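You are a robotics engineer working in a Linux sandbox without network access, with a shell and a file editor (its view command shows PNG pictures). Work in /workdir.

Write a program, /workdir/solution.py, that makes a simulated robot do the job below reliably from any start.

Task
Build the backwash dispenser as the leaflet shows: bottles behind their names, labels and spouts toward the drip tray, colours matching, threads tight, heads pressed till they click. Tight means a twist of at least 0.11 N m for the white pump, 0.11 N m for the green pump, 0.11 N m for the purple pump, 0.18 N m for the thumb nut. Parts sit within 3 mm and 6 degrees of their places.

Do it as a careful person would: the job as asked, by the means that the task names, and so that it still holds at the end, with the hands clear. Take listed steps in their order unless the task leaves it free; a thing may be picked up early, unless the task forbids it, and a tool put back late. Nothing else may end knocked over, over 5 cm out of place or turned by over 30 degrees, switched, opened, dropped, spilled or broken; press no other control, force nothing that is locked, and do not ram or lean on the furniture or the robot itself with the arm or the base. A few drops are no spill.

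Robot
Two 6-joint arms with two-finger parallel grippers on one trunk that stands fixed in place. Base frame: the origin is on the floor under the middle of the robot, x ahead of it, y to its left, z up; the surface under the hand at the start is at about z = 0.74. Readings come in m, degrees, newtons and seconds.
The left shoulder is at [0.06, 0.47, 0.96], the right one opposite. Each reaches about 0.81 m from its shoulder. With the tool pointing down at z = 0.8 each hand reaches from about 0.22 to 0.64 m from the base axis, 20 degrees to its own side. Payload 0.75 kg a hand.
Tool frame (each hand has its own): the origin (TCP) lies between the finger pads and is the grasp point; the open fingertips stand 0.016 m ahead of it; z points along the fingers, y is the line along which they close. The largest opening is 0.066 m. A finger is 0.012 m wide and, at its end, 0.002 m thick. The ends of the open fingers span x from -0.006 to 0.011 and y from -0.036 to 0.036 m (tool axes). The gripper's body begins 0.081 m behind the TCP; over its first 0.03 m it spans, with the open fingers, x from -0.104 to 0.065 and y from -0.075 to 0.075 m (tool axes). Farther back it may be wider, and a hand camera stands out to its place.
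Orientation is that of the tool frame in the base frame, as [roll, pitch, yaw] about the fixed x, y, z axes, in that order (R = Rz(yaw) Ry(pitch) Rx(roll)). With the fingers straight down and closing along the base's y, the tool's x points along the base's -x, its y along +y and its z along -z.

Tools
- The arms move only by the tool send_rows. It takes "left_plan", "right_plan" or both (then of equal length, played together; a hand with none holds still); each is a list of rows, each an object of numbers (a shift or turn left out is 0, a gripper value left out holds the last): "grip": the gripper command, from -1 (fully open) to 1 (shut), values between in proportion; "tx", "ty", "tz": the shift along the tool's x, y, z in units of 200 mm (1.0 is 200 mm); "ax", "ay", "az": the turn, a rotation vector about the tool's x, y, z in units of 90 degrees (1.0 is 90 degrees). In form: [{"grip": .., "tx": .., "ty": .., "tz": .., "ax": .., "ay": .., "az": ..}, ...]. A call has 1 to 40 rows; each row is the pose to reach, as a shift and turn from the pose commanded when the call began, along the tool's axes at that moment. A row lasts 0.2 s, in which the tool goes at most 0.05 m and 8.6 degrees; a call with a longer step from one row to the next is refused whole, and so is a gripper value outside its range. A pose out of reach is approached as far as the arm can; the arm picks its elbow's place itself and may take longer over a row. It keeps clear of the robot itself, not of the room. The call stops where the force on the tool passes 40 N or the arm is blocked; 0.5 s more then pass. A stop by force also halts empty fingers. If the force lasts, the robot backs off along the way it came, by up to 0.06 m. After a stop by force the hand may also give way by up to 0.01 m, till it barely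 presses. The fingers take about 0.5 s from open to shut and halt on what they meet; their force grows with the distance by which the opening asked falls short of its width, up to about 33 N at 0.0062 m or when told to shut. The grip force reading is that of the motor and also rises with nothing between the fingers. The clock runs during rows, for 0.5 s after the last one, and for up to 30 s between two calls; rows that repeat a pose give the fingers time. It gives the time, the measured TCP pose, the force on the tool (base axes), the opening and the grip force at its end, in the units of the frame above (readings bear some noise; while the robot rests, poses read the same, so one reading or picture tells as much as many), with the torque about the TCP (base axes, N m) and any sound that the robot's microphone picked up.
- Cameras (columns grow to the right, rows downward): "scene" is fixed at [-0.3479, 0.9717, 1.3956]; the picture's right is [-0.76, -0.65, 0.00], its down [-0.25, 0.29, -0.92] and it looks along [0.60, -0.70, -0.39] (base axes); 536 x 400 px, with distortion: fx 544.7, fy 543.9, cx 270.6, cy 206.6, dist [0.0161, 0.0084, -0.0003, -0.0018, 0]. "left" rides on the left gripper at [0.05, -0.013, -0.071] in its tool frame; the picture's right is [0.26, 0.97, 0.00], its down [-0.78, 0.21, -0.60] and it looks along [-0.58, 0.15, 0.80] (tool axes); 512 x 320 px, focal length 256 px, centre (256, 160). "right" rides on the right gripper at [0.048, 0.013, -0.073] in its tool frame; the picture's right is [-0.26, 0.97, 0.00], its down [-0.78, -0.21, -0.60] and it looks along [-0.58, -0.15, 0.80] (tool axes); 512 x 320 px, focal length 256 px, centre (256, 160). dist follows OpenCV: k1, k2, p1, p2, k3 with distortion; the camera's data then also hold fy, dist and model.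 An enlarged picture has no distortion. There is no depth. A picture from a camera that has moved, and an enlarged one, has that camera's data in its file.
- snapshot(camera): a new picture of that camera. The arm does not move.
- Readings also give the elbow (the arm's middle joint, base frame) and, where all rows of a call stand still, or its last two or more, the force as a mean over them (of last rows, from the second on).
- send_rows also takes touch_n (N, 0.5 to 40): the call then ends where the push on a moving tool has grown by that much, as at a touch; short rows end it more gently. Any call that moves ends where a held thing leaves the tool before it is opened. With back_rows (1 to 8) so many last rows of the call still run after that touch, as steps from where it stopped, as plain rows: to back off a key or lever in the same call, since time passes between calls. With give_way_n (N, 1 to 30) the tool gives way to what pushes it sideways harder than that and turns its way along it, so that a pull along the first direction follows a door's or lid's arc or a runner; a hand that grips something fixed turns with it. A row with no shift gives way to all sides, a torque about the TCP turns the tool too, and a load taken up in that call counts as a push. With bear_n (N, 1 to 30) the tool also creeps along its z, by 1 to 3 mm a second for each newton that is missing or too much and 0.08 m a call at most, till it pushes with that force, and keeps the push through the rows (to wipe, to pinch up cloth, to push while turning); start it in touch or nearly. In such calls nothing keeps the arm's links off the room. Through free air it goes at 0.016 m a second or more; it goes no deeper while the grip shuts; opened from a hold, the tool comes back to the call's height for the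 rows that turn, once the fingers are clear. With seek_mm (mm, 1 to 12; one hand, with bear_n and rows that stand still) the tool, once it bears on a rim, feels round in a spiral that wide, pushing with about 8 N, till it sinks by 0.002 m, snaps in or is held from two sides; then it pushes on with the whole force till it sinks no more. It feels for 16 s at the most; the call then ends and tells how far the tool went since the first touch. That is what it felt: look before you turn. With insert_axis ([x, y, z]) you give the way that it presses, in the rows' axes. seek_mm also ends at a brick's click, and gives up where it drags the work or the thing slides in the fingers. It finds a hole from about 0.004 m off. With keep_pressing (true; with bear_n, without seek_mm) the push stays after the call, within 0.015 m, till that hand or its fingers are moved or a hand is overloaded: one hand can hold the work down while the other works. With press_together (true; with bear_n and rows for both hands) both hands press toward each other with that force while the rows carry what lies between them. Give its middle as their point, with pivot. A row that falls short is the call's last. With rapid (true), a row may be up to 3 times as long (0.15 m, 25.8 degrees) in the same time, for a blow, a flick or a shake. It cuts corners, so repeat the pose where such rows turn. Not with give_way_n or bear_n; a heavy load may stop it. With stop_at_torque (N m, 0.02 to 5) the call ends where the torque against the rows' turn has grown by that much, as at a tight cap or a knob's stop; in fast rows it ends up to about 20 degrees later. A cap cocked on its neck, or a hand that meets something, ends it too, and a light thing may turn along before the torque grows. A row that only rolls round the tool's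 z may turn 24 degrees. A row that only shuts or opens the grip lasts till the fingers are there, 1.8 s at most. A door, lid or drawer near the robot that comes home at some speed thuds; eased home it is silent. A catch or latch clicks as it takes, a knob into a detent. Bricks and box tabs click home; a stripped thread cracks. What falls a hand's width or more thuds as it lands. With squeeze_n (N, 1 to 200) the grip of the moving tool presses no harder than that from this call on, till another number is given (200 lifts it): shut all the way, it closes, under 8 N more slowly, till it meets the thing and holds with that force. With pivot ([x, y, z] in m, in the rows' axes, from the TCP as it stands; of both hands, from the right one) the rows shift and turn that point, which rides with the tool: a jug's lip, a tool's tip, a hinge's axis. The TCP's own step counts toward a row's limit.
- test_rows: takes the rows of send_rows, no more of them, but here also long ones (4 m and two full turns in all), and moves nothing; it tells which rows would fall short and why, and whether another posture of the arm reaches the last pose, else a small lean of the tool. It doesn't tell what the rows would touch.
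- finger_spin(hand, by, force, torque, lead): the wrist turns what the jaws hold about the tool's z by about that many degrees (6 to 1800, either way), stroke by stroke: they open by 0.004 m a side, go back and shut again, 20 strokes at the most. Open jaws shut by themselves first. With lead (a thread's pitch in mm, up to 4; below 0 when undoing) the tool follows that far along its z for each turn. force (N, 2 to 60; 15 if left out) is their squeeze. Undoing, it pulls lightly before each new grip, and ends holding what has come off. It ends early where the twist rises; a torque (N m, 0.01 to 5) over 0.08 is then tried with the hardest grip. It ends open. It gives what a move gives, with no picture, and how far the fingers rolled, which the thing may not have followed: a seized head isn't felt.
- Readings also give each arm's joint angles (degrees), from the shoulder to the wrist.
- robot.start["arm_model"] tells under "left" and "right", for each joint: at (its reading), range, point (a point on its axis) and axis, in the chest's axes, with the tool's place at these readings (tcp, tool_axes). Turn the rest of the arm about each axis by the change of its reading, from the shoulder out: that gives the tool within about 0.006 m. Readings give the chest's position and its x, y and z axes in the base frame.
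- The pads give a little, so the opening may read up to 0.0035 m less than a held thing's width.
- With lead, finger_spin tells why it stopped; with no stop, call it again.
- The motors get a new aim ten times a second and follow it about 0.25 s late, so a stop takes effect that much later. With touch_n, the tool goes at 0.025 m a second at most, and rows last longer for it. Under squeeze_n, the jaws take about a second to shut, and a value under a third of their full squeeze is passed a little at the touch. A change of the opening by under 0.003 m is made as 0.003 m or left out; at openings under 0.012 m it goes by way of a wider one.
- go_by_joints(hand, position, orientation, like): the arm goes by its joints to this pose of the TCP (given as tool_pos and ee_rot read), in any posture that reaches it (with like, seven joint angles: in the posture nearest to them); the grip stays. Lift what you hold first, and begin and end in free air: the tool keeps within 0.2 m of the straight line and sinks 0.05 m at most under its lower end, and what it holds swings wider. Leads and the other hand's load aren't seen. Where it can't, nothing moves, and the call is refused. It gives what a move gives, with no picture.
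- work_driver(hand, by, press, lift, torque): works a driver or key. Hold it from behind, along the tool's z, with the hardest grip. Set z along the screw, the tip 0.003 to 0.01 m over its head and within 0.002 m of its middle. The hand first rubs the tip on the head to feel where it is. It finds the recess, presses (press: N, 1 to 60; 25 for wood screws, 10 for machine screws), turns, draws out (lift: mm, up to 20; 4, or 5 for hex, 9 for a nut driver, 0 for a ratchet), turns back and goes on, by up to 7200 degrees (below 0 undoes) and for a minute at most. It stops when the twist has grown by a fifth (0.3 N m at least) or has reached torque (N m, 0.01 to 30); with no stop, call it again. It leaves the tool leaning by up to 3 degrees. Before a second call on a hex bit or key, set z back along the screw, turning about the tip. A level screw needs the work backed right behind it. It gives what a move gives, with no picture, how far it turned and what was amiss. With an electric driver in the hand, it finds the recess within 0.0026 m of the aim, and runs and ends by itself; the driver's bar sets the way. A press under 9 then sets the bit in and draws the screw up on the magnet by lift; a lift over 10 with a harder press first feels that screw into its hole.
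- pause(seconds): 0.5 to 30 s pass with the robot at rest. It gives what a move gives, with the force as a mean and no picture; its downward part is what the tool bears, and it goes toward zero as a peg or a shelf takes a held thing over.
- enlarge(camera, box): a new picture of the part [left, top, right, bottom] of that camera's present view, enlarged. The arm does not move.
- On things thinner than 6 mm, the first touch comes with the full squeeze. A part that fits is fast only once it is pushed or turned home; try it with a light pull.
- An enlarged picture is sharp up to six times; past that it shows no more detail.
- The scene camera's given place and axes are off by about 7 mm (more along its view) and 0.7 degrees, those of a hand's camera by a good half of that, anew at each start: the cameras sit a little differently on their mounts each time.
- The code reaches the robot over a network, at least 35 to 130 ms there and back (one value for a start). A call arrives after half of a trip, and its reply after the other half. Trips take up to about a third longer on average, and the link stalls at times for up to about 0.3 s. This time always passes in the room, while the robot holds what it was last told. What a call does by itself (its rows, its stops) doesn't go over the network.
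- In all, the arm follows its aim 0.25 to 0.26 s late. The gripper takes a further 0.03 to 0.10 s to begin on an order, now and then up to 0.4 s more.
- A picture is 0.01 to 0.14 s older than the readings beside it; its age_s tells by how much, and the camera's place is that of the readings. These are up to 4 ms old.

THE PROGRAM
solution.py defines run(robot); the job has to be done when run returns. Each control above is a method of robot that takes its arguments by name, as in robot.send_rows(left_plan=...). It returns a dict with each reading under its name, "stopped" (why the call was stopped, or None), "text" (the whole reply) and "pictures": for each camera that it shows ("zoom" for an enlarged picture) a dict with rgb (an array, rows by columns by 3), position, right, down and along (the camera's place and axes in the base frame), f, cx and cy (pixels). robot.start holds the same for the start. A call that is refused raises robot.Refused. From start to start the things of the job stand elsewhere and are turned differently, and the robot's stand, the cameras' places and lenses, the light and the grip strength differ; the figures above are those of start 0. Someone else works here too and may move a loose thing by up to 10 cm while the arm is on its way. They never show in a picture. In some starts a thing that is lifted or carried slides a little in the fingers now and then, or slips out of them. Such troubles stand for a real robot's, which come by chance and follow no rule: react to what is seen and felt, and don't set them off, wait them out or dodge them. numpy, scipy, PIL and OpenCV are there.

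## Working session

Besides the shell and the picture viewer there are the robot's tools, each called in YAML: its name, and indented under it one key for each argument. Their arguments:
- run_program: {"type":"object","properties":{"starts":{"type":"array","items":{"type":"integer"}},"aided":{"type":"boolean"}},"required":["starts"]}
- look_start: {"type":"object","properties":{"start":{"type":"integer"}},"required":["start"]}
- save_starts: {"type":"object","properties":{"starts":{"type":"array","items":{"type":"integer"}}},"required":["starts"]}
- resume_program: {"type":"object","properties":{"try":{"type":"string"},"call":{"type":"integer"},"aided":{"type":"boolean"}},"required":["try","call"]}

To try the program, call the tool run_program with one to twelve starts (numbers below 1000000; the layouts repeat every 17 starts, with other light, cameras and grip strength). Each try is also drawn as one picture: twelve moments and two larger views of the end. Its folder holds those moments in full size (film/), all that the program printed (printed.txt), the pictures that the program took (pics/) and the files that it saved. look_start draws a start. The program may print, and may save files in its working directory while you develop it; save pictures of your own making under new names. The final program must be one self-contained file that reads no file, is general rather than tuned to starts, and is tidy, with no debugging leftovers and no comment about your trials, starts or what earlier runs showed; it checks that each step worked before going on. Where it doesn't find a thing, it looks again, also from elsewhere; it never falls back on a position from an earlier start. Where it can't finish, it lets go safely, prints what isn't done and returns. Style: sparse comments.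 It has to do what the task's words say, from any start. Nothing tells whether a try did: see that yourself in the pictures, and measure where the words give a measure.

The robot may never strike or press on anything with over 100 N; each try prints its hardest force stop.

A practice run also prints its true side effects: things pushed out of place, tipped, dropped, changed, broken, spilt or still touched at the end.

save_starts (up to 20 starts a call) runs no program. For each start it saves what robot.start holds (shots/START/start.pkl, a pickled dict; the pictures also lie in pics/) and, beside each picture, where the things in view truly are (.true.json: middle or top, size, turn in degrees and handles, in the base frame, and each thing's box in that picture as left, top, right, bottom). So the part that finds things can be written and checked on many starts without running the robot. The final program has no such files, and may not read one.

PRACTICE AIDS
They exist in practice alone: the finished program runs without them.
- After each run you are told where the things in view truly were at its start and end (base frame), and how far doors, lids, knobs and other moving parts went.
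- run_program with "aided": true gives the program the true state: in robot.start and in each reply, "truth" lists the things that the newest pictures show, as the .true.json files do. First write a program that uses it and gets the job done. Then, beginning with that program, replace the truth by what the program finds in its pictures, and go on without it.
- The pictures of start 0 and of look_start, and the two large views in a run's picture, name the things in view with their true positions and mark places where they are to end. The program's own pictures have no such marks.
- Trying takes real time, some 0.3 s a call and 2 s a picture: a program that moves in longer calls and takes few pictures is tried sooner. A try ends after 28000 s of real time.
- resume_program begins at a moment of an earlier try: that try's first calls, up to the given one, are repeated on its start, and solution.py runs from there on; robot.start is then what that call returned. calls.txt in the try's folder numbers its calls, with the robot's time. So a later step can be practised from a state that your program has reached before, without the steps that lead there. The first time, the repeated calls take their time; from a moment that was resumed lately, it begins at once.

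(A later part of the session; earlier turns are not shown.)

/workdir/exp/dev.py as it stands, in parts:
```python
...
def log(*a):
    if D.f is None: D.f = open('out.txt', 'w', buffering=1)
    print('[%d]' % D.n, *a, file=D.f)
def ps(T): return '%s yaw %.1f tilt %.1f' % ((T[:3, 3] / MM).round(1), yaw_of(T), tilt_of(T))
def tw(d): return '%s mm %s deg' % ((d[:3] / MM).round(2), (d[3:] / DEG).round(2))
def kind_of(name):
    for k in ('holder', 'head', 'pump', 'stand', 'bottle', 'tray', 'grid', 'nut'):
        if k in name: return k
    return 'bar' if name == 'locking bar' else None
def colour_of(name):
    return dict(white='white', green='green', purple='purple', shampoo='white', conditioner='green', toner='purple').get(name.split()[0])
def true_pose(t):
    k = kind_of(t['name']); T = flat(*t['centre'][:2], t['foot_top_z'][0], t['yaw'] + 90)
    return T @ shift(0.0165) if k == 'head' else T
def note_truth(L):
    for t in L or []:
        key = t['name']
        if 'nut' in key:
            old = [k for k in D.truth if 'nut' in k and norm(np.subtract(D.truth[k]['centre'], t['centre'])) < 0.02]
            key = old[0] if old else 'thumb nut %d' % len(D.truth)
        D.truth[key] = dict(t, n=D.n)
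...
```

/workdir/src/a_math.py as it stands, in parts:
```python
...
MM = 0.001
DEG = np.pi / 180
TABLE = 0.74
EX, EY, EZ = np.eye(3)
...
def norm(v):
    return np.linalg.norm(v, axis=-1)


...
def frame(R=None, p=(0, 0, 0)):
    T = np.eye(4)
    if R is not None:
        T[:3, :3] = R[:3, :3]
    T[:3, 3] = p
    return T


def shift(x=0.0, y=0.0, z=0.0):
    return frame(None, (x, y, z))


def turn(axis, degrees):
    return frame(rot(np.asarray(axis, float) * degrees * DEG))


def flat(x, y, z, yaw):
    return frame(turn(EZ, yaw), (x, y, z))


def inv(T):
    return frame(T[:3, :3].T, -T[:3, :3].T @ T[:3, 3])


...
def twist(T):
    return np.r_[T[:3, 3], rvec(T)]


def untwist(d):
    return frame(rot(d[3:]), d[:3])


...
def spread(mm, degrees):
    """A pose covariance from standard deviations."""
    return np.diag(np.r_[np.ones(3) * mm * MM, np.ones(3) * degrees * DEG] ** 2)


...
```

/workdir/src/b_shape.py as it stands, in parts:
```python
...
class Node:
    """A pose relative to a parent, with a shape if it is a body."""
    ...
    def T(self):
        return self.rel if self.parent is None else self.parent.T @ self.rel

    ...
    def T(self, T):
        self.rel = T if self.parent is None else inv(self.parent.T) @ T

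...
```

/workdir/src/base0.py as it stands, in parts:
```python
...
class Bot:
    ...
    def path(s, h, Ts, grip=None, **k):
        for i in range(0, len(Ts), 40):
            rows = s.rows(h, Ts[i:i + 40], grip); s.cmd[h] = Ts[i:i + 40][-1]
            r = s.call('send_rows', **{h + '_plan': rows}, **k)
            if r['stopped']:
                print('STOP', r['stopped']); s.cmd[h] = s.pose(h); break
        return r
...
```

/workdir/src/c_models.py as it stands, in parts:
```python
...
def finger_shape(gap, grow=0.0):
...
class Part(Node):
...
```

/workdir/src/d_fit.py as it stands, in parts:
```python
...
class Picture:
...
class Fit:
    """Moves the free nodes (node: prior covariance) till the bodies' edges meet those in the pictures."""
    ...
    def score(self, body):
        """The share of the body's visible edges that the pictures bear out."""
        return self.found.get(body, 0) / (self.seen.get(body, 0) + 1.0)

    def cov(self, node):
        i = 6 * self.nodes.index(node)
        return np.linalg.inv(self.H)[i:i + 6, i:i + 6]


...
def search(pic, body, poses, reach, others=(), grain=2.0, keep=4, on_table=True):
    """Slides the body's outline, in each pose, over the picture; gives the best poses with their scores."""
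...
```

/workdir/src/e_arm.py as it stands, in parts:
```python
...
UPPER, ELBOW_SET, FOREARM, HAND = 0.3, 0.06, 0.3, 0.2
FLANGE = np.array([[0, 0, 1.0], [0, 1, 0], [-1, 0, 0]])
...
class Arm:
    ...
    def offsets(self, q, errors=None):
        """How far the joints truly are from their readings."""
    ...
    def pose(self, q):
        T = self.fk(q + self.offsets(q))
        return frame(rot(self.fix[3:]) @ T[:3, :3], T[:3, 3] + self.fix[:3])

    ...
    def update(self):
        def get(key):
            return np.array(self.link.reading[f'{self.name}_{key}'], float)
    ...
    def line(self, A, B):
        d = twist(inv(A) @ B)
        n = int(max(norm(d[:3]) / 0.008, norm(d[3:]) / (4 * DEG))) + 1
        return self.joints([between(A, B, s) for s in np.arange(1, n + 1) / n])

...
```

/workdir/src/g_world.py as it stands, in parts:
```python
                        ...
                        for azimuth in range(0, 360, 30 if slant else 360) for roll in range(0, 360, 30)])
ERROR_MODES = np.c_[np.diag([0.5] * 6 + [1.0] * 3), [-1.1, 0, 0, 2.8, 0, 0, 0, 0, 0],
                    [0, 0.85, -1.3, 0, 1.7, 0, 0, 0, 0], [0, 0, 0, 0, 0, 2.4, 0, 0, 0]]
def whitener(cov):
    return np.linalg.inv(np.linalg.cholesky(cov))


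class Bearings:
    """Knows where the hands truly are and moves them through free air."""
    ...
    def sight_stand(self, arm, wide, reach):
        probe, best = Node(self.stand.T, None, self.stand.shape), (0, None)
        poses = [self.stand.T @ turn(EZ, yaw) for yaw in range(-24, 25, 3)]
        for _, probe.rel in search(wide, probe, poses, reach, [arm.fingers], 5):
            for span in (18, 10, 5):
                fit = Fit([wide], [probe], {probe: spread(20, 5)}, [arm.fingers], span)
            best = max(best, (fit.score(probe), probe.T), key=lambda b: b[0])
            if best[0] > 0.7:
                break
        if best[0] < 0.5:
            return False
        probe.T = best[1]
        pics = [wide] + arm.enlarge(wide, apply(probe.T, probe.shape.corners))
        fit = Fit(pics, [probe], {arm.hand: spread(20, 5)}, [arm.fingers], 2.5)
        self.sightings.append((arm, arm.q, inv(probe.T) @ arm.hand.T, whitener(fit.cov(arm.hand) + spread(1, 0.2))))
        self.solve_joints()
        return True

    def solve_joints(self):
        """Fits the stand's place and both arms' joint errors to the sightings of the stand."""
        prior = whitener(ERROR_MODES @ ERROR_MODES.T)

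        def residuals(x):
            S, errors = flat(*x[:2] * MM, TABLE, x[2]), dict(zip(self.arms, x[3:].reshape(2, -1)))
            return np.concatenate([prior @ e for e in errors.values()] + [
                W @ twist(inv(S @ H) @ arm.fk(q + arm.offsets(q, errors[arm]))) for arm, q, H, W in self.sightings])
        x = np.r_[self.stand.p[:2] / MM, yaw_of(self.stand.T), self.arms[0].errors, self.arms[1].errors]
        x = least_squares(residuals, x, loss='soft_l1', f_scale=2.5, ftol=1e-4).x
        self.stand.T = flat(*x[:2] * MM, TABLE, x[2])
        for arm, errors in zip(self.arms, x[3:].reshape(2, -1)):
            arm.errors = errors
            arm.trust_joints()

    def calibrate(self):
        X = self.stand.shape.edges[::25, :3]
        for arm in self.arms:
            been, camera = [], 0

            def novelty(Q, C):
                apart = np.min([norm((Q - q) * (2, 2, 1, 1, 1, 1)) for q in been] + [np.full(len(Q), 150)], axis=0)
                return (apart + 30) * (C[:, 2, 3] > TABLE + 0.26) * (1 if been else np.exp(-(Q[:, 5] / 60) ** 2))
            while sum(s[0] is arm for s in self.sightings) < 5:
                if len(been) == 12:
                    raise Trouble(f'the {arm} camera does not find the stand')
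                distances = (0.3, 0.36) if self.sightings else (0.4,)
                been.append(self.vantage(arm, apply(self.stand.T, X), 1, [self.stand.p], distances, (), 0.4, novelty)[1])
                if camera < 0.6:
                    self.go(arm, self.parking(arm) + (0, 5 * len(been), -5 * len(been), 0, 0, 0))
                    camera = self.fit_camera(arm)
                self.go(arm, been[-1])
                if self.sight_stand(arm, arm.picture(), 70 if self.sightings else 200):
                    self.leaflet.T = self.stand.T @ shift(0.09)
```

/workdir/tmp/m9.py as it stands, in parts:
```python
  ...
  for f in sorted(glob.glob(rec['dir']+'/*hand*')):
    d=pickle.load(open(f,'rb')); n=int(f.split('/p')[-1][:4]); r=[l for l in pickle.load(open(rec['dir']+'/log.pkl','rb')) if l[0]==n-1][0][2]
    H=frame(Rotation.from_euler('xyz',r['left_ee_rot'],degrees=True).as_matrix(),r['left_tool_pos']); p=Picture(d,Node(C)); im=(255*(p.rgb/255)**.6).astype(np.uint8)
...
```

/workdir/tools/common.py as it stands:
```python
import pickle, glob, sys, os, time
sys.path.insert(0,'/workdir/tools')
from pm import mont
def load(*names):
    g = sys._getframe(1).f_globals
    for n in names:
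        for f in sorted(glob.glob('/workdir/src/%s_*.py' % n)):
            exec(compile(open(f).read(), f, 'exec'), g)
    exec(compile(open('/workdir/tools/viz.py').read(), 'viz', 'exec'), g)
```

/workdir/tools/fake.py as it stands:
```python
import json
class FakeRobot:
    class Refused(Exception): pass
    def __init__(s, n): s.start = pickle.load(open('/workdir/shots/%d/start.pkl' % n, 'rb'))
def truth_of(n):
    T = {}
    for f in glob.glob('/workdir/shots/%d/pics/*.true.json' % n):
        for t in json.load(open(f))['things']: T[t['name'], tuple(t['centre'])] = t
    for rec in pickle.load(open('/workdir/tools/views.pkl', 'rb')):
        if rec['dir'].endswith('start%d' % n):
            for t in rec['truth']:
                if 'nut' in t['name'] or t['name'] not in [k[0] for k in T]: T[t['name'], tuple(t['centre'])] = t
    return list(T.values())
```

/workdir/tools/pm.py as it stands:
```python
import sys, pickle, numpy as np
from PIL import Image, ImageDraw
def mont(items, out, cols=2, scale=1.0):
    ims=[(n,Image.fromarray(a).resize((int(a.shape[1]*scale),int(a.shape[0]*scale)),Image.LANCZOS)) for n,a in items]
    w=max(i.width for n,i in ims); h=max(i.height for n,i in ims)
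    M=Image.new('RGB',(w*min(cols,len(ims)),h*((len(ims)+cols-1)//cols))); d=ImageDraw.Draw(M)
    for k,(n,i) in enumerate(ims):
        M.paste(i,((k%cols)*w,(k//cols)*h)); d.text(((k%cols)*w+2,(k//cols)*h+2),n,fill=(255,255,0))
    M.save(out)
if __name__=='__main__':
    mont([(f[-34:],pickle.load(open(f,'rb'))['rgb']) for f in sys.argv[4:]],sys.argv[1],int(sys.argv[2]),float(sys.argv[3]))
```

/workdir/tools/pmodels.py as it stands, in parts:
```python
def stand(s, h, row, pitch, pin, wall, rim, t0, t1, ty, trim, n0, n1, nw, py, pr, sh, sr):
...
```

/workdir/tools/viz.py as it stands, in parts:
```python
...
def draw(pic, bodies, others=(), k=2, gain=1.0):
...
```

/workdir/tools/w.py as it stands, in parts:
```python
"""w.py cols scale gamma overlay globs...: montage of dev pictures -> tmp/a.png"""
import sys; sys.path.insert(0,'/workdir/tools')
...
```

```bash
cd /workdir && cat > tools/data.py <<'E'
"""exec after load(): access to dev runs"""
_d=open('/workdir/exp/dev.py').read()
exec(_d[_d.index('def ps('):_d.index('def note_truth')])
exec(open('/workdir/tools/fake.py').read())
cv2.setNumThreads(1)
def read(f):
    p=pickle.load(open(f,'rb')); p['rgb']=cv2.imdecode(p['jpg'],1)[...,::-1]; p['file']=f; return p
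SURVEYS={int(d.split('start')[1])%17:d for d in sorted(glob.glob('/workdir/runs/01[123]_*'))}
def log_of(d): return pickle.load(open(d+'/log.pkl','rb'))
def true_parts(d, pumps=False):
    return [Part(kind_of(t['name']),true_pose(t),colour_of(t['name'])) for t in log_of(d)['truth'].values() if abs(t['centre'][1])<0.68 and kind_of(t['name']) not in (None,) + (() if pumps else ('pump',))]
E
cat > tmp/m12.py <<'E'
import sys; sys.path.insert(0,'tools')
from common import *; load(*'abcdefg'); exec(open('tools/data.py').read())
out=[]
for n,d in sorted(SURVEYS.items()):
    w=Bearings(FakeRobot(n)); B=true_parts(d); S=[b for b in B if b.kind=='stand'][0]
    P=[read(f) for f in sorted(glob.glob(d+'/p*w.pkl'))]; fixT=S.T@inv(P[-1]['things'][0][2]); line=[]
    import re
    for a in w.arms: a.errors=np.array(re.findall(r'array\(\[(.*?)\]',[l for l in open(d+'/out.txt') if 'sight_stand (True, '+a.name in l][-1])[1].split(','),float)
    for p in P:
        if p['gap']<60: continue
        a=w.arms[p['arm']=='right']; hand=Node(fixT@a.pose(p['q'])); H0=hand.rel; pic=Picture(p,Node(p['mount'],hand)); fing=Node(np.eye(4),hand,finger_shape(66,0.8))
        for r in (14,8,4): F=Fit([pic],B,{hand:spread(8,2)},[fing],r,{hand:H0})
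        sc=sum(F.found.values())/(1+sum(F.seen.values())); line.append('%.2f'%sc)
        out.append(dict(n=n,file=p['file'],arm=p['arm'],q=p['q'],H=hand.rel,cov=F.cov(hand),score=sc,seen=sum(F.seen.values()),H0=H0))
    print(n,len(B),' '.join(line),flush=True)
pickle.dump(out,open('tools/hands.pkl','wb'))
E
python tmp/m12.py; python - <<'E'
import pickle,glob
for d in sorted(glob.glob('/workdir/runs/01[123]_*'))[:3]:
    print([(t['name'],t['centre'],t['size'],t['yaw']) for t in pickle.load(open(d+'/log.pkl','rb'))['truth'].values() if t['name'] in('leaflet','bar rest') or t['centre'][1]>0.6][:6])
E
```

```text
0 13 0.80 0.83 0.81 0.85 0.82 0.85 0.64 0.82 0.86 0.81 0.86 0.78 0.86 0.84 0.92 0.79 0.87 0.88 0.84 0.86 0.95 0.83 0.72 0.84
1 13 0.77 0.84 0.86 0.85 0.83 0.81 0.84 0.79 0.77 0.81 0.77 0.83 0.88 0.75 0.76 0.74 0.78 0.78 0.89 0.89 0.88 0.85 0.97 0.88
2 13 0.32 0.74 0.81 0.75 0.74 0.43 0.89 0.74 0.80 0.78 0.75 0.86 0.88 0.81 0.82 0.88 0.75 0.80 0.56 0.89 0.82 0.87 0.80 0.46
3 13 0.79 0.79 0.80 0.84 0.87 0.81 0.86 0.83 0.85 0.82 0.81 0.79 0.81 0.79 0.81 0.78 0.88 0.87 0.82 0.87 0.88 0.86 0.79 0.87
4 13 0.69 0.77 0.77 0.71 0.72 0.76 0.84 0.83 0.82 0.76 0.84 0.81 0.80 0.80 0.90 0.86 0.85 0.88 0.79 0.71 0.88 0.80 0.72 0.72
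5 13 0.83 0.83 0.85 0.82 0.81 0.85 0.85 0.83 0.85 0.84 0.79 0.80 0.77 0.81 0.67 0.85 0.86 0.78 0.81 0.88 0.95 0.82 0.76 0.89
6 13 0.84 0.84 0.85 0.85 0.81 0.87 0.81 0.81 0.82 0.83 0.73 0.78 0.81 0.54 0.80 0.84 0.85 0.84 0.91 0.85 0.89 0.84 0.89 0.80
7 13 0.77 0.79 0.87 0.85 0.83 0.85 0.93 0.84 0.85 0.84 0.84 0.87 0.82 0.95 0.85 0.91 0.86 0.80 0.85 0.92 0.87 0.84 0.83 0.97
8 13 0.71 0.77 0.82 0.80 0.79 0.83 0.82 0.82 0.79 0.81 0.74 0.81 0.81 0.82 0.60 0.81 0.88 0.77 0.81 0.90 0.78 0.89 0.81 0.79
9 13 0.80 0.85 0.86 0.86 0.86 0.88 0.81 0.80 0.80 0.88 0.83 0.78 0.85 0.90 0.80 0.79 0.77 0.77 0.94 0.82 0.86 0.89 0.88 0.82
10 13 0.80 0.83 0.83 0.86 0.84 0.82 0.57 0.80 0.83 0.78 0.82 0.82 0.87 0.88 0.82 0.87 0.87 0.80 0.90 0.84 0.85 0.83 0.92 0.82
11 13 0.26 0.34 0.86 0.85 0.77 0.80 0.89 0.85 0.81 0.79 0.86 0.85 0.82 0.89 0.89 0.81 0.97 0.80 0.87 0.49 0.41 0.39 0.32 0.80
12 13 0.25 0.82 0.84 0.86 0.84 0.81 0.85 0.81 0.88 0.79 0.82 0.88 0.85 0.84 0.79 0.83 0.91 0.88 0.39 0.86 0.42 0.36 0.43 0.85
13 13 0.49 0.86 0.85 0.87 0.79 0.77 0.89 0.78 0.82 0.82 0.81 0.83 0.87 0.91 0.84 0.87 0.80 0.83 0.77 0.86 0.82 0.95 0.86 0.87
14 13 0.82 0.48 0.86 0.88 0.82 0.50 0.87 0.74 0.79 0.75 0.74 0.82 0.83 0.86 0.81 0.82 0.83 0.83 0.78 0.86 0.85 0.79 0.79 0.66
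15 13 0.81 0.86 0.85 0.80 0.86 0.77 0.88 0.83 0.85 0.86 0.82 0.84 0.79 0.83 0.87 0.94 0.90 0.86 0.88 0.82 0.93 0.82 0.87 0.82
16 13 0.75 0.76 0.76 0.77 0.76 0.78 0.92 0.84 0.86 0.85 0.85 0.79 0.82 0.88 0.95 0.86 0.91 0.86 0.84 0.76 0.79 0.76 0.92 0.79
[('bar rest', [0.523, 0.305, 0.747], [0.21, 0.06, 0.014], -93.0), ('leaflet', [0.765, 0.059, 0.873], [0.42, 0.193, 0.265], -78.0)]
[('large hot roller', [0.447, 0.927, 0.758], [0.037, 0.037, 0.062], -87.0), ('medium hot roller', [0.541, 0.932, 0.755], [0.031, 0.031, 0.062], -87.0), ('bar rest', [0.669, 0.354, 0.747], [0.21, 0.06, 0.014], -84.0), ('leaflet', [0.856, 0.086, 0.873], [0.42, 0.193, 0.265], -87.0)]
[('bar rest', [0.606, 0.432, 0.747], [0.21, 0.06, 0.014], -86.0), ('leaflet', [0.879, 0.148, 0.873], [0.42, 0.193, 0.265], -95.0)]
```

```bash
cd /workdir && cat > tmp/m13.py <<'E'
import sys; sys.path.insert(0,'tools')
from common import *; load(*'abcdefg'); exec(open('tools/data.py').read())
V=[v for v in pickle.load(open('tools/hands.pkl','rb')) if v['score']>0.72 and v['seen']>60]
prior=whitener(ERROR_MODES@ERROR_MODES.T)
J=[];E=[]
def model(a,q,e,g):
    q=q+a.offsets(q,e); s=a.side
    A=turn(EY,g[3])@turn(EX,g[4]*s)@turn(EZ,q[0])@turn(EY,q[1])
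    F=shift(*a.shoulder+g[:3]*MM*(1,s,1))@A@shift(ELBOW_SET,0,UPPER+g[5]*MM)@turn(EY,q[2]-90)@shift(FOREARM+g[6]*MM)
    return F@turn(EX,q[3])@turn(EY,q[4])@turn(EX,q[5])@frame(FLANGE,(HAND,0,0))@untwist(np.r_[g[7:10]*MM*(1,s,1),g[10:12]*DEG*(s,1),0])
def jac(f,x): r=f(x); return r,np.array([(f(x+0.01*d)-r)/0.01 for d in np.eye(len(x))]).T
for use in ([],[7,8,9,10,11],list(range(12))):
  g=np.zeros(12); G={}
  for it in range(2 if use else 1):
    HH=np.diag([1/9 if i in use else 1e6 for i in range(12)]); bb=-HH@g; R=[];E=[]
    for n in SURVEYS:
      for a in Bearings(FakeRobot(n)).arms:
        vs=[v for v in V if v['n']==n and v['arm']==a.name]; W=[whitener(v['cov']+spread(1,.2)) for v in vs]
        f=lambda x:np.concatenate([prior@x[:9]]+[w@twist(inv(v['H'])@model(a,v['q'],x[:9],x[9:])) for v,w in zip(vs,W)])
        e=G.get((n,a.name),np.zeros(9))
        for k in range(2):
            r,Jx=jac(f,np.r_[e,g]); wt=1/np.sqrt(1+(r/3)**2); r=r*wt; Jx=Jx*wt[:,None]; e=e-np.linalg.lstsq(Jx[:,:9],r)[0]
        G[n,a.name]=e; N=np.eye(len(r))-Jx[:,:9]@np.linalg.pinv(Jx[:,:9]); HH+=Jx[:,9:].T@N@Jx[:,9:]; bb-=Jx[:,9:].T@N@r
        res=np.array([twist(inv(v['H'])@model(a,v['q'],e,g))/np.repeat([MM,DEG],3) for v in vs]); R+=list(res); E.append(e)
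        if not use and a.side>0: print(n,a,len(vs),e,np.abs(res).max(0),tw(twist(inv(a.camera.rel)@pickle.load(open(vs[-1]['file'],'rb'))['mount'])))
    if use and it==0: g=g+np.linalg.solve(HH,bb)
  print(g,'\n  res',np.mean(R,0),1.48*np.median(np.abs(R),0),'\n  e',np.mean(E,0),np.std(E,0))
w,U=np.linalg.eigh(np.cov(np.array(E).T)); print((U*np.sqrt(w)).T[::-1])
E
python tmp/m13.py
```

```text
6 left 12 [-0.03  0.33 -0.01  0.06 -0.06 -4.57  0.66 -1.   -0.13] [3.53 4.92 7.33 0.94 0.69 0.68] [ 0.96 -0.59 -3.07] mm [0.02 0.09 0.22] deg
0 left 11 [ 1.23  0.65 -0.97 -2.81  1.54 -0.14 -0.18  0.15  0.11] [5.26 3.75 2.18 0.95 0.62 0.81] [0.52 3.63 4.94] mm [ 0.08 -0.04  0.26] deg
1 left 11 [ 1.67 -0.01  0.03 -4.17  0.03  3.09  0.21 -0.26  0.45] [2.72 2.53 2.64 0.78 1.15 0.51] [-1.38 -0.83 -2.73] mm [ 0.09 -0.02  0.  ] deg
2 left 8 [-0.61  1.77 -1.73  3.69  3.04 -0.53 -1.39 -1.88  0.02] [18.36  6.27  3.53  1.12  2.99  1.31] [-1.86  3.71  1.88] mm [-0.2  -0.18 -0.2 ] deg
3 left 12 [ 0.13  0.63 -0.58  0.16  1.01 -1.5  -0.1  -0.6   0.12] [6.88 4.41 2.21 0.58 0.53 0.49] [-1.58  1.71  2.7 ] mm [0.04 0.01 0.09] deg
4 left 9 [ 0.39 -0.03  0.02 -1.04  0.18 -0.57  0.08  0.15  0.13] [3.02 2.87 1.63 0.66 0.3  0.47] [ 2.5  -3.55  3.69] mm [ 0.3  -0.03 -0.28] deg
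5 left 12 [-1.25  0.36 -0.15  3.18 -0.26 -0.15  0.6  -0.67  0.12] [2.11 4.48 7.01 1.26 0.8  0.5 ] [ 3.07  0.31 -5.42] mm [-0.28  0.1   0.19] deg
7 left 12 [ 1.36 -0.32  0.28 -3.75 -0.13 -1.25  0.24  0.33  0.27] [3.53 4.34 5.46 1.46 1.43 0.57] [-3.13 -0.44  2.09] mm [0.03 0.07 0.19] deg
8 left 11 [-0.7  -0.91  1.52  1.03 -2.49  0.79  0.92 -0.21  0.17] [6.36 7.69 3.13 0.61 0.59 0.41] [-3.19  2.79  6.7 ] mm [0.11 0.2  0.02] deg
9 left 12 [ 0.93 -0.14  0.38 -2.42 -0.5  -2.59  0.15  0.11  0.28] [ 3.99  2.39 10.27  0.65  0.75  0.67] [ 2.33 -4.49  9.32] mm [-0.22 -0.21  0.36] deg
10 left 12 [-0.19  0.62 -0.7   0.77  1.2  -1.94  0.08 -0.29  0.1 ] [3.03 3.62 4.47 0.85 0.49 0.37] [ 2.42 -2.65  0.27] mm [0.01 0.23 0.24] deg
11 left 6 [-0.86  0.92 -0.82  3.07  1.02 -2.33  0.37 -0.38  0.05] [1.84 2.02 2.16 0.12 0.67 0.54] [ 1.91 -0.51  2.59] mm [ 0.09  0.26 -0.1 ] deg
12 left 7 [-0.94 -0.26  0.61  1.9  -1.6  -1.27 -0.51  0.54  0.56] [3.75 2.31 2.32 0.6  0.77 0.86] [0.76 1.59 1.83] mm [-0.07  0.06  0.08] deg
13 left 11 [-1.17  0.7  -0.38  3.26  0.2  -1.79  0.34 -1.33  0.23] [2.66 3.56 5.85 0.87 0.93 0.48] [0.63 3.3  6.3 ] mm [0.13 0.42 0.03] deg
14 left 9 [ 0.14  0.54 -0.56 -0.07  0.93 -1.57 -0.38  0.12 -0.13] [4.59 3.82 6.6  0.48 0.59 0.45] [-2.83 -1.32  7.7 ] mm [ 0.3  -0.14 -0.28] deg
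15 left 12 [ 0.1  -0.46  0.61 -0.96 -1.25 -2.15  0.46  0.36  0.44] [2.26 3.61 7.43 1.12 0.99 0.63] [-0.68  2.18 -3.05] mm [ 0.21 -0.09  0.26] deg
16 left 12 [ 0.    0.09 -0.09  0.    0.09  2.79  0.06 -0.55  0.17] [6.58 3.25 5.17 0.72 0.82 0.35] [ 0.82  1.69 -1.18] mm [-0.11  0.33 -0.  ] deg
[0. 0. 0. 0. 0. 0. 0. 0. 0. 0. 0. 0.] 
  res [0.21 0.14 0.46 0.09 0.02 0.01] [1.6  2.22 1.25 0.38 0.38 0.26] 
  e [ 0.15  0.22 -0.07 -0.23 -0.08 -0.78  0.19 -0.23  0.16] [0.85 0.59 0.73 2.31 1.24 2.45 0.42 0.61 0.18]
[-0.   -0.   -0.   -0.    0.   -0.   -0.   -0.11 -0.42 -0.78 -0.   -0.06] 
  res [-0.02  0.14  0.28  0.09 -0.    0.  ] [1.62 2.05 1.35 0.35 0.33 0.25] 
  e [ 0.15  0.32 -0.11 -0.22 -0.09 -0.79  0.14 -0.15  0.01] [0.88 0.6  0.72 2.41 1.28 2.46 0.38 0.68 0.19]
[-0.06 -0.46 -1.97  0.16  0.25  0.39 -0.96  0.03 -0.29 -1.87 -0.03 -0.14] 
  res [-0.05  0.12  0.32  0.08 -0.01  0.  ] [1.64 2.   1.24 0.34 0.32 0.26] 
  e [ 0.15  0.18 -0.33 -0.22  0.02 -0.78  0.   -0.14 -0.19] [0.87 0.6  0.72 2.4  1.28 2.46 0.33 0.7  0.2 ]
[[-0.65 -0.19  0.26  1.92 -0.3   1.9   0.08 -0.09  0.02]
 [ 0.55 -0.31  0.32 -1.49 -0.64  1.54 -0.03  0.41  0.07]
 [ 0.12  0.45 -0.58 -0.19  1.07  0.51 -0.17 -0.3  -0.09]
 [ 0.06  0.05  0.07 -0.04 -0.14  0.01  0.04 -0.49  0.01]
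 [-0.04 -0.09  0.08 -0.01  0.05 -0.01 -0.23 -0.03  0.12]
 [ 0.01  0.16 -0.1   0.02 -0.13  0.   -0.13  0.03  0.02]
 [ 0.18 -0.    0.05  0.07  0.01 -0.01 -0.04  0.01 -0.04]
 [ 0.04 -0.02 -0.05  0.02 -0.   -0.    0.04  0.    0.11]
 [ 0.   -0.04 -0.04  0.   -0.01 -0.   -0.01 -0.01 -0.02]]
```

```bash
cd /workdir && sed -i 's/np.diag(\[0.5\] \* 6 + \[1.0\] \* 3), \[-1.1/np.diag([0.3, 0.35, 0.35, 0.5, 0.5, 0.5, 0.5, 0.7, 0.3]), [-1.0/' src/g_world.py && cat > tmp/m14.py <<'E'
import sys; sys.path.insert(0,'tools')
from common import *; load(*'abcdefg'); exec(open('tools/data.py').read())
HT={v['file']:v for v in pickle.load(open('tools/hands.pkl','rb'))}
ims=[]; _F=Fit; last=[]
def Fit(*a,**k):
    f=_F(*a,**k); last.append((f,a[1][0])); return f
for n,d in sorted(SURVEYS.items()):
    w=Bearings(FakeRobot(n)); ns=[int(l[1:l.index(']')]) for l in open(d+'/out.txt') if 'sight_stand' in l]; line=[]; keep=[]; t=time.time()
    for k in ns:
        z=glob.glob(d+'/p%05dz.pkl'%k); p=read(d+'/p%05dw.pkl'%(k-len(z))); a=w.arms[p['arm']=='right']
        a.q=p['q']; a.update=lambda a=a: setattr(a.hand,'rel',a.pose(a.q)); a.update(); a.camera.rel=p['mount']
        a.enlarge=lambda *x:[Picture(read(f),a.camera) for f in z]
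        pic=Picture(p,a.camera); ok=w.sight_stand(a,pic,70 if w.sightings else 200); line.append('%.2f'%last[-1][0].score(last[-1][1]) if ok else ' -- ')
        if ok: keep.append((p['file'][-22:],draw(pic,[last[-1][1]],[a.fingers],1,1.5)))
    R=np.array([twist(inv(w.stand.T@H)@a.pose(q))/np.repeat([MM,DEG],3) for a,q,H,W in w.sightings]); S=[b for b in true_parts(d) if b.kind=='stand'][0]
    print(n,' '.join(line),norm(R[:,:3]).round(),(w.stand.p-S.p)[:2]/MM,round(time.time()-t,1))
    ims+=[k for k,r in zip(keep,R) if norm(r[:3])>7]
if ims: mont(ims[:9],'tmp/a.png',3)
E
python tmp/m14.py
```

```text
0 0.83 0.81 0.89 0.84 0.87 0.84 0.85 0.87 0.83 0.86 [1. 1. 0. 1. 1. 1. 2. 1. 3. 1.] [5.01 0.42] 2.1
1 0.74 0.64 0.86 0.86 0.89 0.81 0.83 0.80 0.83 0.83 [23. 37.  1.  2.  2.  1.  2.  2.  3.  2.] [ 9.7  -2.07] 2.3
2 0.88 0.87 0.85 0.84 0.81 0.88 0.84 0.86 0.84 0.87 [1. 3. 2. 3. 3. 2. 1. 1. 3. 1.] [-0.48  3.11] 2.0
3 0.85 0.87 0.88 0.88 0.85 0.86 0.85 0.84 0.84 0.85 [2. 1. 1. 2. 2. 0. 2. 1. 4. 1.] [0.59 0.28] 1.9
4 0.84 0.84 0.78 0.79 0.87 0.87 0.88 0.90 0.85 0.88 [2. 1. 2. 2. 1. 0. 2. 1. 1. 2.] [ 3.63 -3.51] 1.8
5 0.87 0.90 0.84 0.89 0.88 0.86 0.84 0.81 0.85 0.82 [3. 1. 1. 2. 1. 2. 2. 1. 1. 2.] [4.44 1.18] 2.1
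6 0.82 0.92 0.85 0.87 0.85 0.84 0.85 0.84 0.86 0.88 [2. 1. 2. 2. 1. 1. 2. 1. 1. 2.] [7.56 1.74] 2.1
7 0.88 0.90 0.87 0.85 0.86 0.85 0.86 0.86 0.84 0.90 [3. 1. 2. 4. 1. 1. 3. 3. 2. 2.] [ 5.87 -4.03] 2.1
8 0.56 0.86 0.84 0.83 0.82 0.81 0.83 0.78 0.85 0.84 [36.  1.  1.  3.  2.  1.  0.  2.  3.  3.] [11.19  0.58] 2.1
9 0.74 0.90 0.86 0.89 0.88 0.89 0.89 0.87 0.88 0.85 [8. 3. 2. 2. 1. 1. 1. 2. 1. 3.] [3.98 0.1 ] 2.0
10 0.88 0.86 0.89 0.84 0.84 0.86 0.82 0.84 0.83 0.83 [2. 1. 1. 1. 2. 1. 1. 2. 4. 0.] [3.94 3.6 ] 2.1
11 0.65 0.88 0.87 0.85 0.83 0.87 0.87 0.85 0.86 0.85 [25.  3.  2.  2.  2.  1.  2.  2.  1.  1.] [5.71 0.7 ] 2.1
12 0.62 0.66 0.92 0.86 0.84 0.85 0.85 0.86 0.85 0.88 [47. 32.  9.  5. 18.  1.  1.  1.  2.  1.] [ 17.53 -11.86] 2.5
13 0.60 0.86 0.90 0.83 0.84 0.88 0.85 0.87 0.85 0.87 [13.  2.  1.  3.  3.  1.  1.  2.  2.  1.] [4.17 1.06] 2.2
14 0.88 0.66 0.86 0.88 0.91 0.85 0.81 0.82 0.81 0.84 [3. 7. 2. 2. 1. 1. 1. 3. 3. 3.] [10.3   5.59] 2.2
15 0.90 0.89 0.84 0.90 0.83 0.86 0.89 0.87 0.88 0.87 [2. 1. 1. 1. 2. 1. 2. 2. 1. 3.] [ 7.08 -1.56] 2.0
16 0.83 0.86 0.83 0.81 0.86 0.85 0.87 0.85 0.83 0.87 [3. 1. 1. 3. 2. 1. 2. 3. 1. 1.] [5.31 0.39] 2.0
```

View /workdir/tmp/a.png

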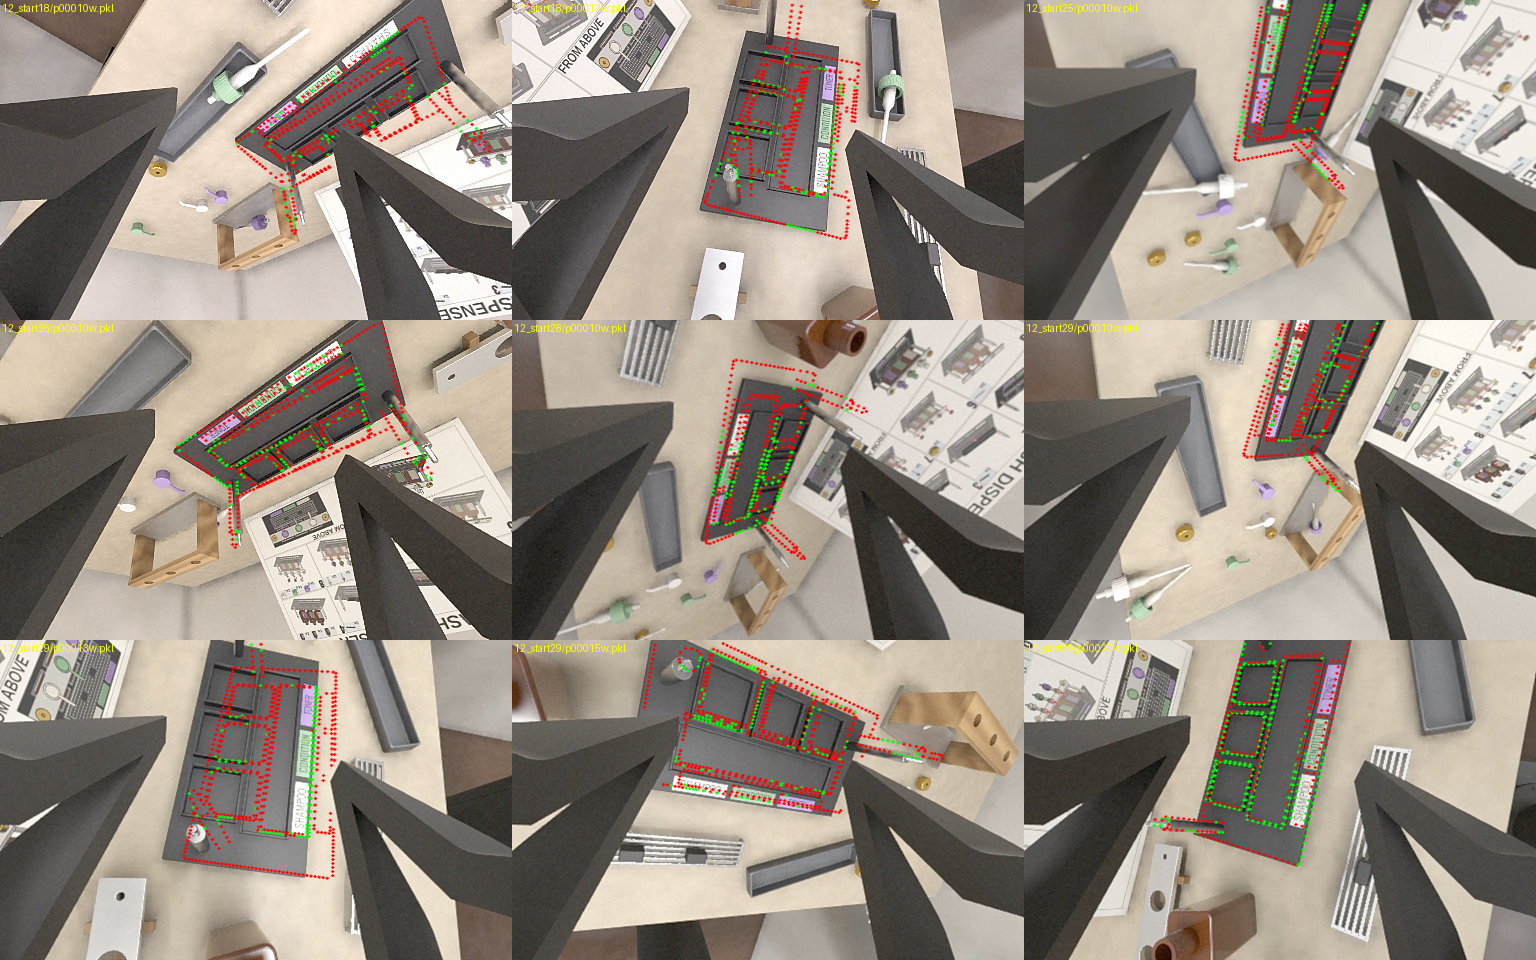

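```bash
cd /workdir && python - <<'E'
s=open('src/g_world.py').read()
s=s.replace("""        poses = [self.stand.T @ turn(EZ, yaw) for yaw in range(-24, 25, 3)]
        for _, probe.rel in search(wide, probe, poses, reach, [arm.fingers], 5):""","""        steps = np.arange(-reach, reach + 1, 60) * MM
        poses = [self.stand.T @ flat(x, y, 0, yaw) for x in steps for y in steps for yaw in range(-20, 21, 4)]
        for _, probe.rel in search(wide, probe, poses, 60, [arm.fingers], 7):""")
s=s.replace("if best[0] > 0.7:","if best[0] > 0.82:").replace("if best[0] < 0.5:","if best[0] < 0.68:")
s=s.replace("70 if self.sightings else 200","30 if self.sightings else 120")
s=s.replace("""        x = least_squares(residuals, x, loss='soft_l1', f_scale=2.5, ftol=1e-4).x
""","""        x = least_squares(residuals, x, loss='soft_l1', f_scale=2.5, ftol=1e-4).x
        misfit = norm(residuals(x)[18:].reshape(-1, 6))
        if len(misfit) > 3 and misfit.max() > 8:
            del self.sightings[misfit.argmax()]
            return self.solve_joints()
""")
s=s.replace("(1 if been else np.exp(-(Q[:, 5] / 60) ** 2))","(1 if self.sightings else C[:, 2, 3] - TABLE)")
open('src/g_world.py','w').write(s)
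E
sed -i 's/70 if w.sightings else 200/30 if w.sightings else 120/' tmp/m14.py; python tmp/m14.py &
cat >> tools/data.py <<'E'
def big_of(f):
    """the tour view f stitched from its 3x3 tiles, as picture data"""
    k=int(f[-10:-5]); p=read(f); Z=[read(f[:-10]+'%05dz.pkl'%(k+1+i)) for i in range(9)]; K=3
    big=np.zeros((320*K,512*K,3),np.uint8)
    for z in Z:
        s=p['f']*K/z['f']; M=np.array([[s,0,p['cx']*K-.5-s*(z['cx']-.5)],[0,s,p['cy']*K-.5-s*(z['cy']-.5)]])
        im=cv2.warpAffine(z['rgb'],M,big.shape[1::-1],flags=cv2.INTER_CUBIC,borderMode=cv2.BORDER_REPLICATE); l,t,r,b=np.array(z['box'])*K; big[t:b,l:r]=im[t:b,l:r]
    return dict(p,rgb=big,f=p['f']*K,cx=p['cx']*K,cy=p['cy']*K)
E
cat > tmp/m15.py <<'E'
import sys; sys.path.insert(0,'tools')
from common import *; load(*'abcdefg'); exec(open('tools/data.py').read())
ims=[]
for n,k in((8,-12),(13,-11),(12,-9),(2,-5)):
    f=sorted(glob.glob(SURVEYS[n]+'/p*w.pkl'))[k]; ims.append((f[-20:],big_of(f)['rgb']))
mont(ims,'tmp/b.png',2,0.6)
E
python tmp/m15.py; wait
```

```text
0 0.83 0.81 0.89 0.84 0.87 0.84 0.85 0.87 0.83 0.86 [1. 1. 0. 1. 1. 1. 2. 1. 3. 1.] [5.01 0.42] 3.4
1 0.90 0.91 0.86 0.86 0.89 0.81 0.83 0.80 0.83 0.83 [2. 3. 1. 2. 1. 1. 2. 2. 2. 2.] [5.07 0.58] 3.4
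2 0.88 0.87 0.85 0.84 0.81 0.88 0.84 0.86 0.84 0.87 [1. 3. 2. 3. 3. 2. 1. 1. 3. 1.] [-0.48  3.11] 2.8
3 0.85 0.87 0.88 0.88 0.85 0.86 0.85 0.84 0.84 0.86 [2. 1. 1. 2. 2. 1. 2. 1. 3. 1.] [0.45 0.27] 2.6
4 0.84 0.84 0.78 0.79 0.87 0.87 0.88 0.90 0.85 0.88 [2. 1. 2. 2. 1. 0. 2. 1. 1. 2.] [ 3.64 -3.52] 2.9
5 0.87 0.89 0.84 0.89 0.88 0.86 0.84 0.81 0.86 0.82 [3. 1. 1. 2. 1. 2. 2. 1. 1. 2.] [4.36 1.14] 3.0
6 0.82 0.92 0.85 0.87 0.85 0.84 0.85 0.84 0.86 0.87 [2. 1. 2. 2. 1. 1. 2. 1. 1. 2.] [7.57 1.75] 2.9
7 0.88 0.90 0.87 0.85 0.86 0.85 0.86 0.86 0.84 0.89 [3. 1. 2. 4. 1. 1. 3. 3. 2. 2.] [ 5.87 -4.03] 3.0
8 0.85 0.86 0.84 0.83 0.83 0.81 0.83 0.78 0.85 0.84 [2. 1. 1. 2. 1. 0. 2. 3. 3.] [11.51  0.16] 3.2
9 0.91 0.90 0.85 0.89 0.88 0.89 0.88 0.87 0.88 0.85 [1. 2. 2. 1. 2. 1. 1. 2. 1. 3.] [ 4.4  -0.37] 3.0
10 0.88 0.86 0.89 0.84 0.84 0.86 0.82 0.84 0.83 0.82 [2. 1. 1. 1. 2. 1. 1. 2. 4. 0.] [3.94 3.6 ] 3.2
11 0.88 0.88 0.87 0.85 0.83 0.87 0.87 0.85 0.86 0.85 [3. 3. 1. 4. 3. 1. 2. 2. 1. 1.] [4.52 1.26] 3.0
12 0.87 0.91 0.92 0.86 0.87 0.85 0.85 0.86 0.85 0.88 [2. 0. 1. 2. 2. 1. 1. 1. 2. 1.] [ 5.55 -0.63] 2.9
13 0.84 0.86 0.90 0.83 0.84 0.88 0.85 0.87 0.85 0.87 [3. 2. 1. 3. 2. 2. 1. 2. 2. 1.] [5.45 0.19] 3.3
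14 0.88 0.66 0.86 0.88 0.91 0.85 0.82 0.82 0.81 0.84 [3. 1. 3. 1. 1. 1. 3. 3. 3.] [9.74 6.59] 3.5
15 0.90 0.89 0.84 0.90 0.83 0.85 0.89 0.87 0.88 0.86 [2. 1. 1. 1. 2. 1. 2. 2. 1. 3.] [ 7.06 -1.59] 3.2
16 0.83 0.86 0.83 0.81 0.86 0.85 0.87 0.85 0.83 0.86 [3. 1. 1. 3. 2. 1. 2. 3. 1. 1.] [5.32 0.4 ] 3.2
```

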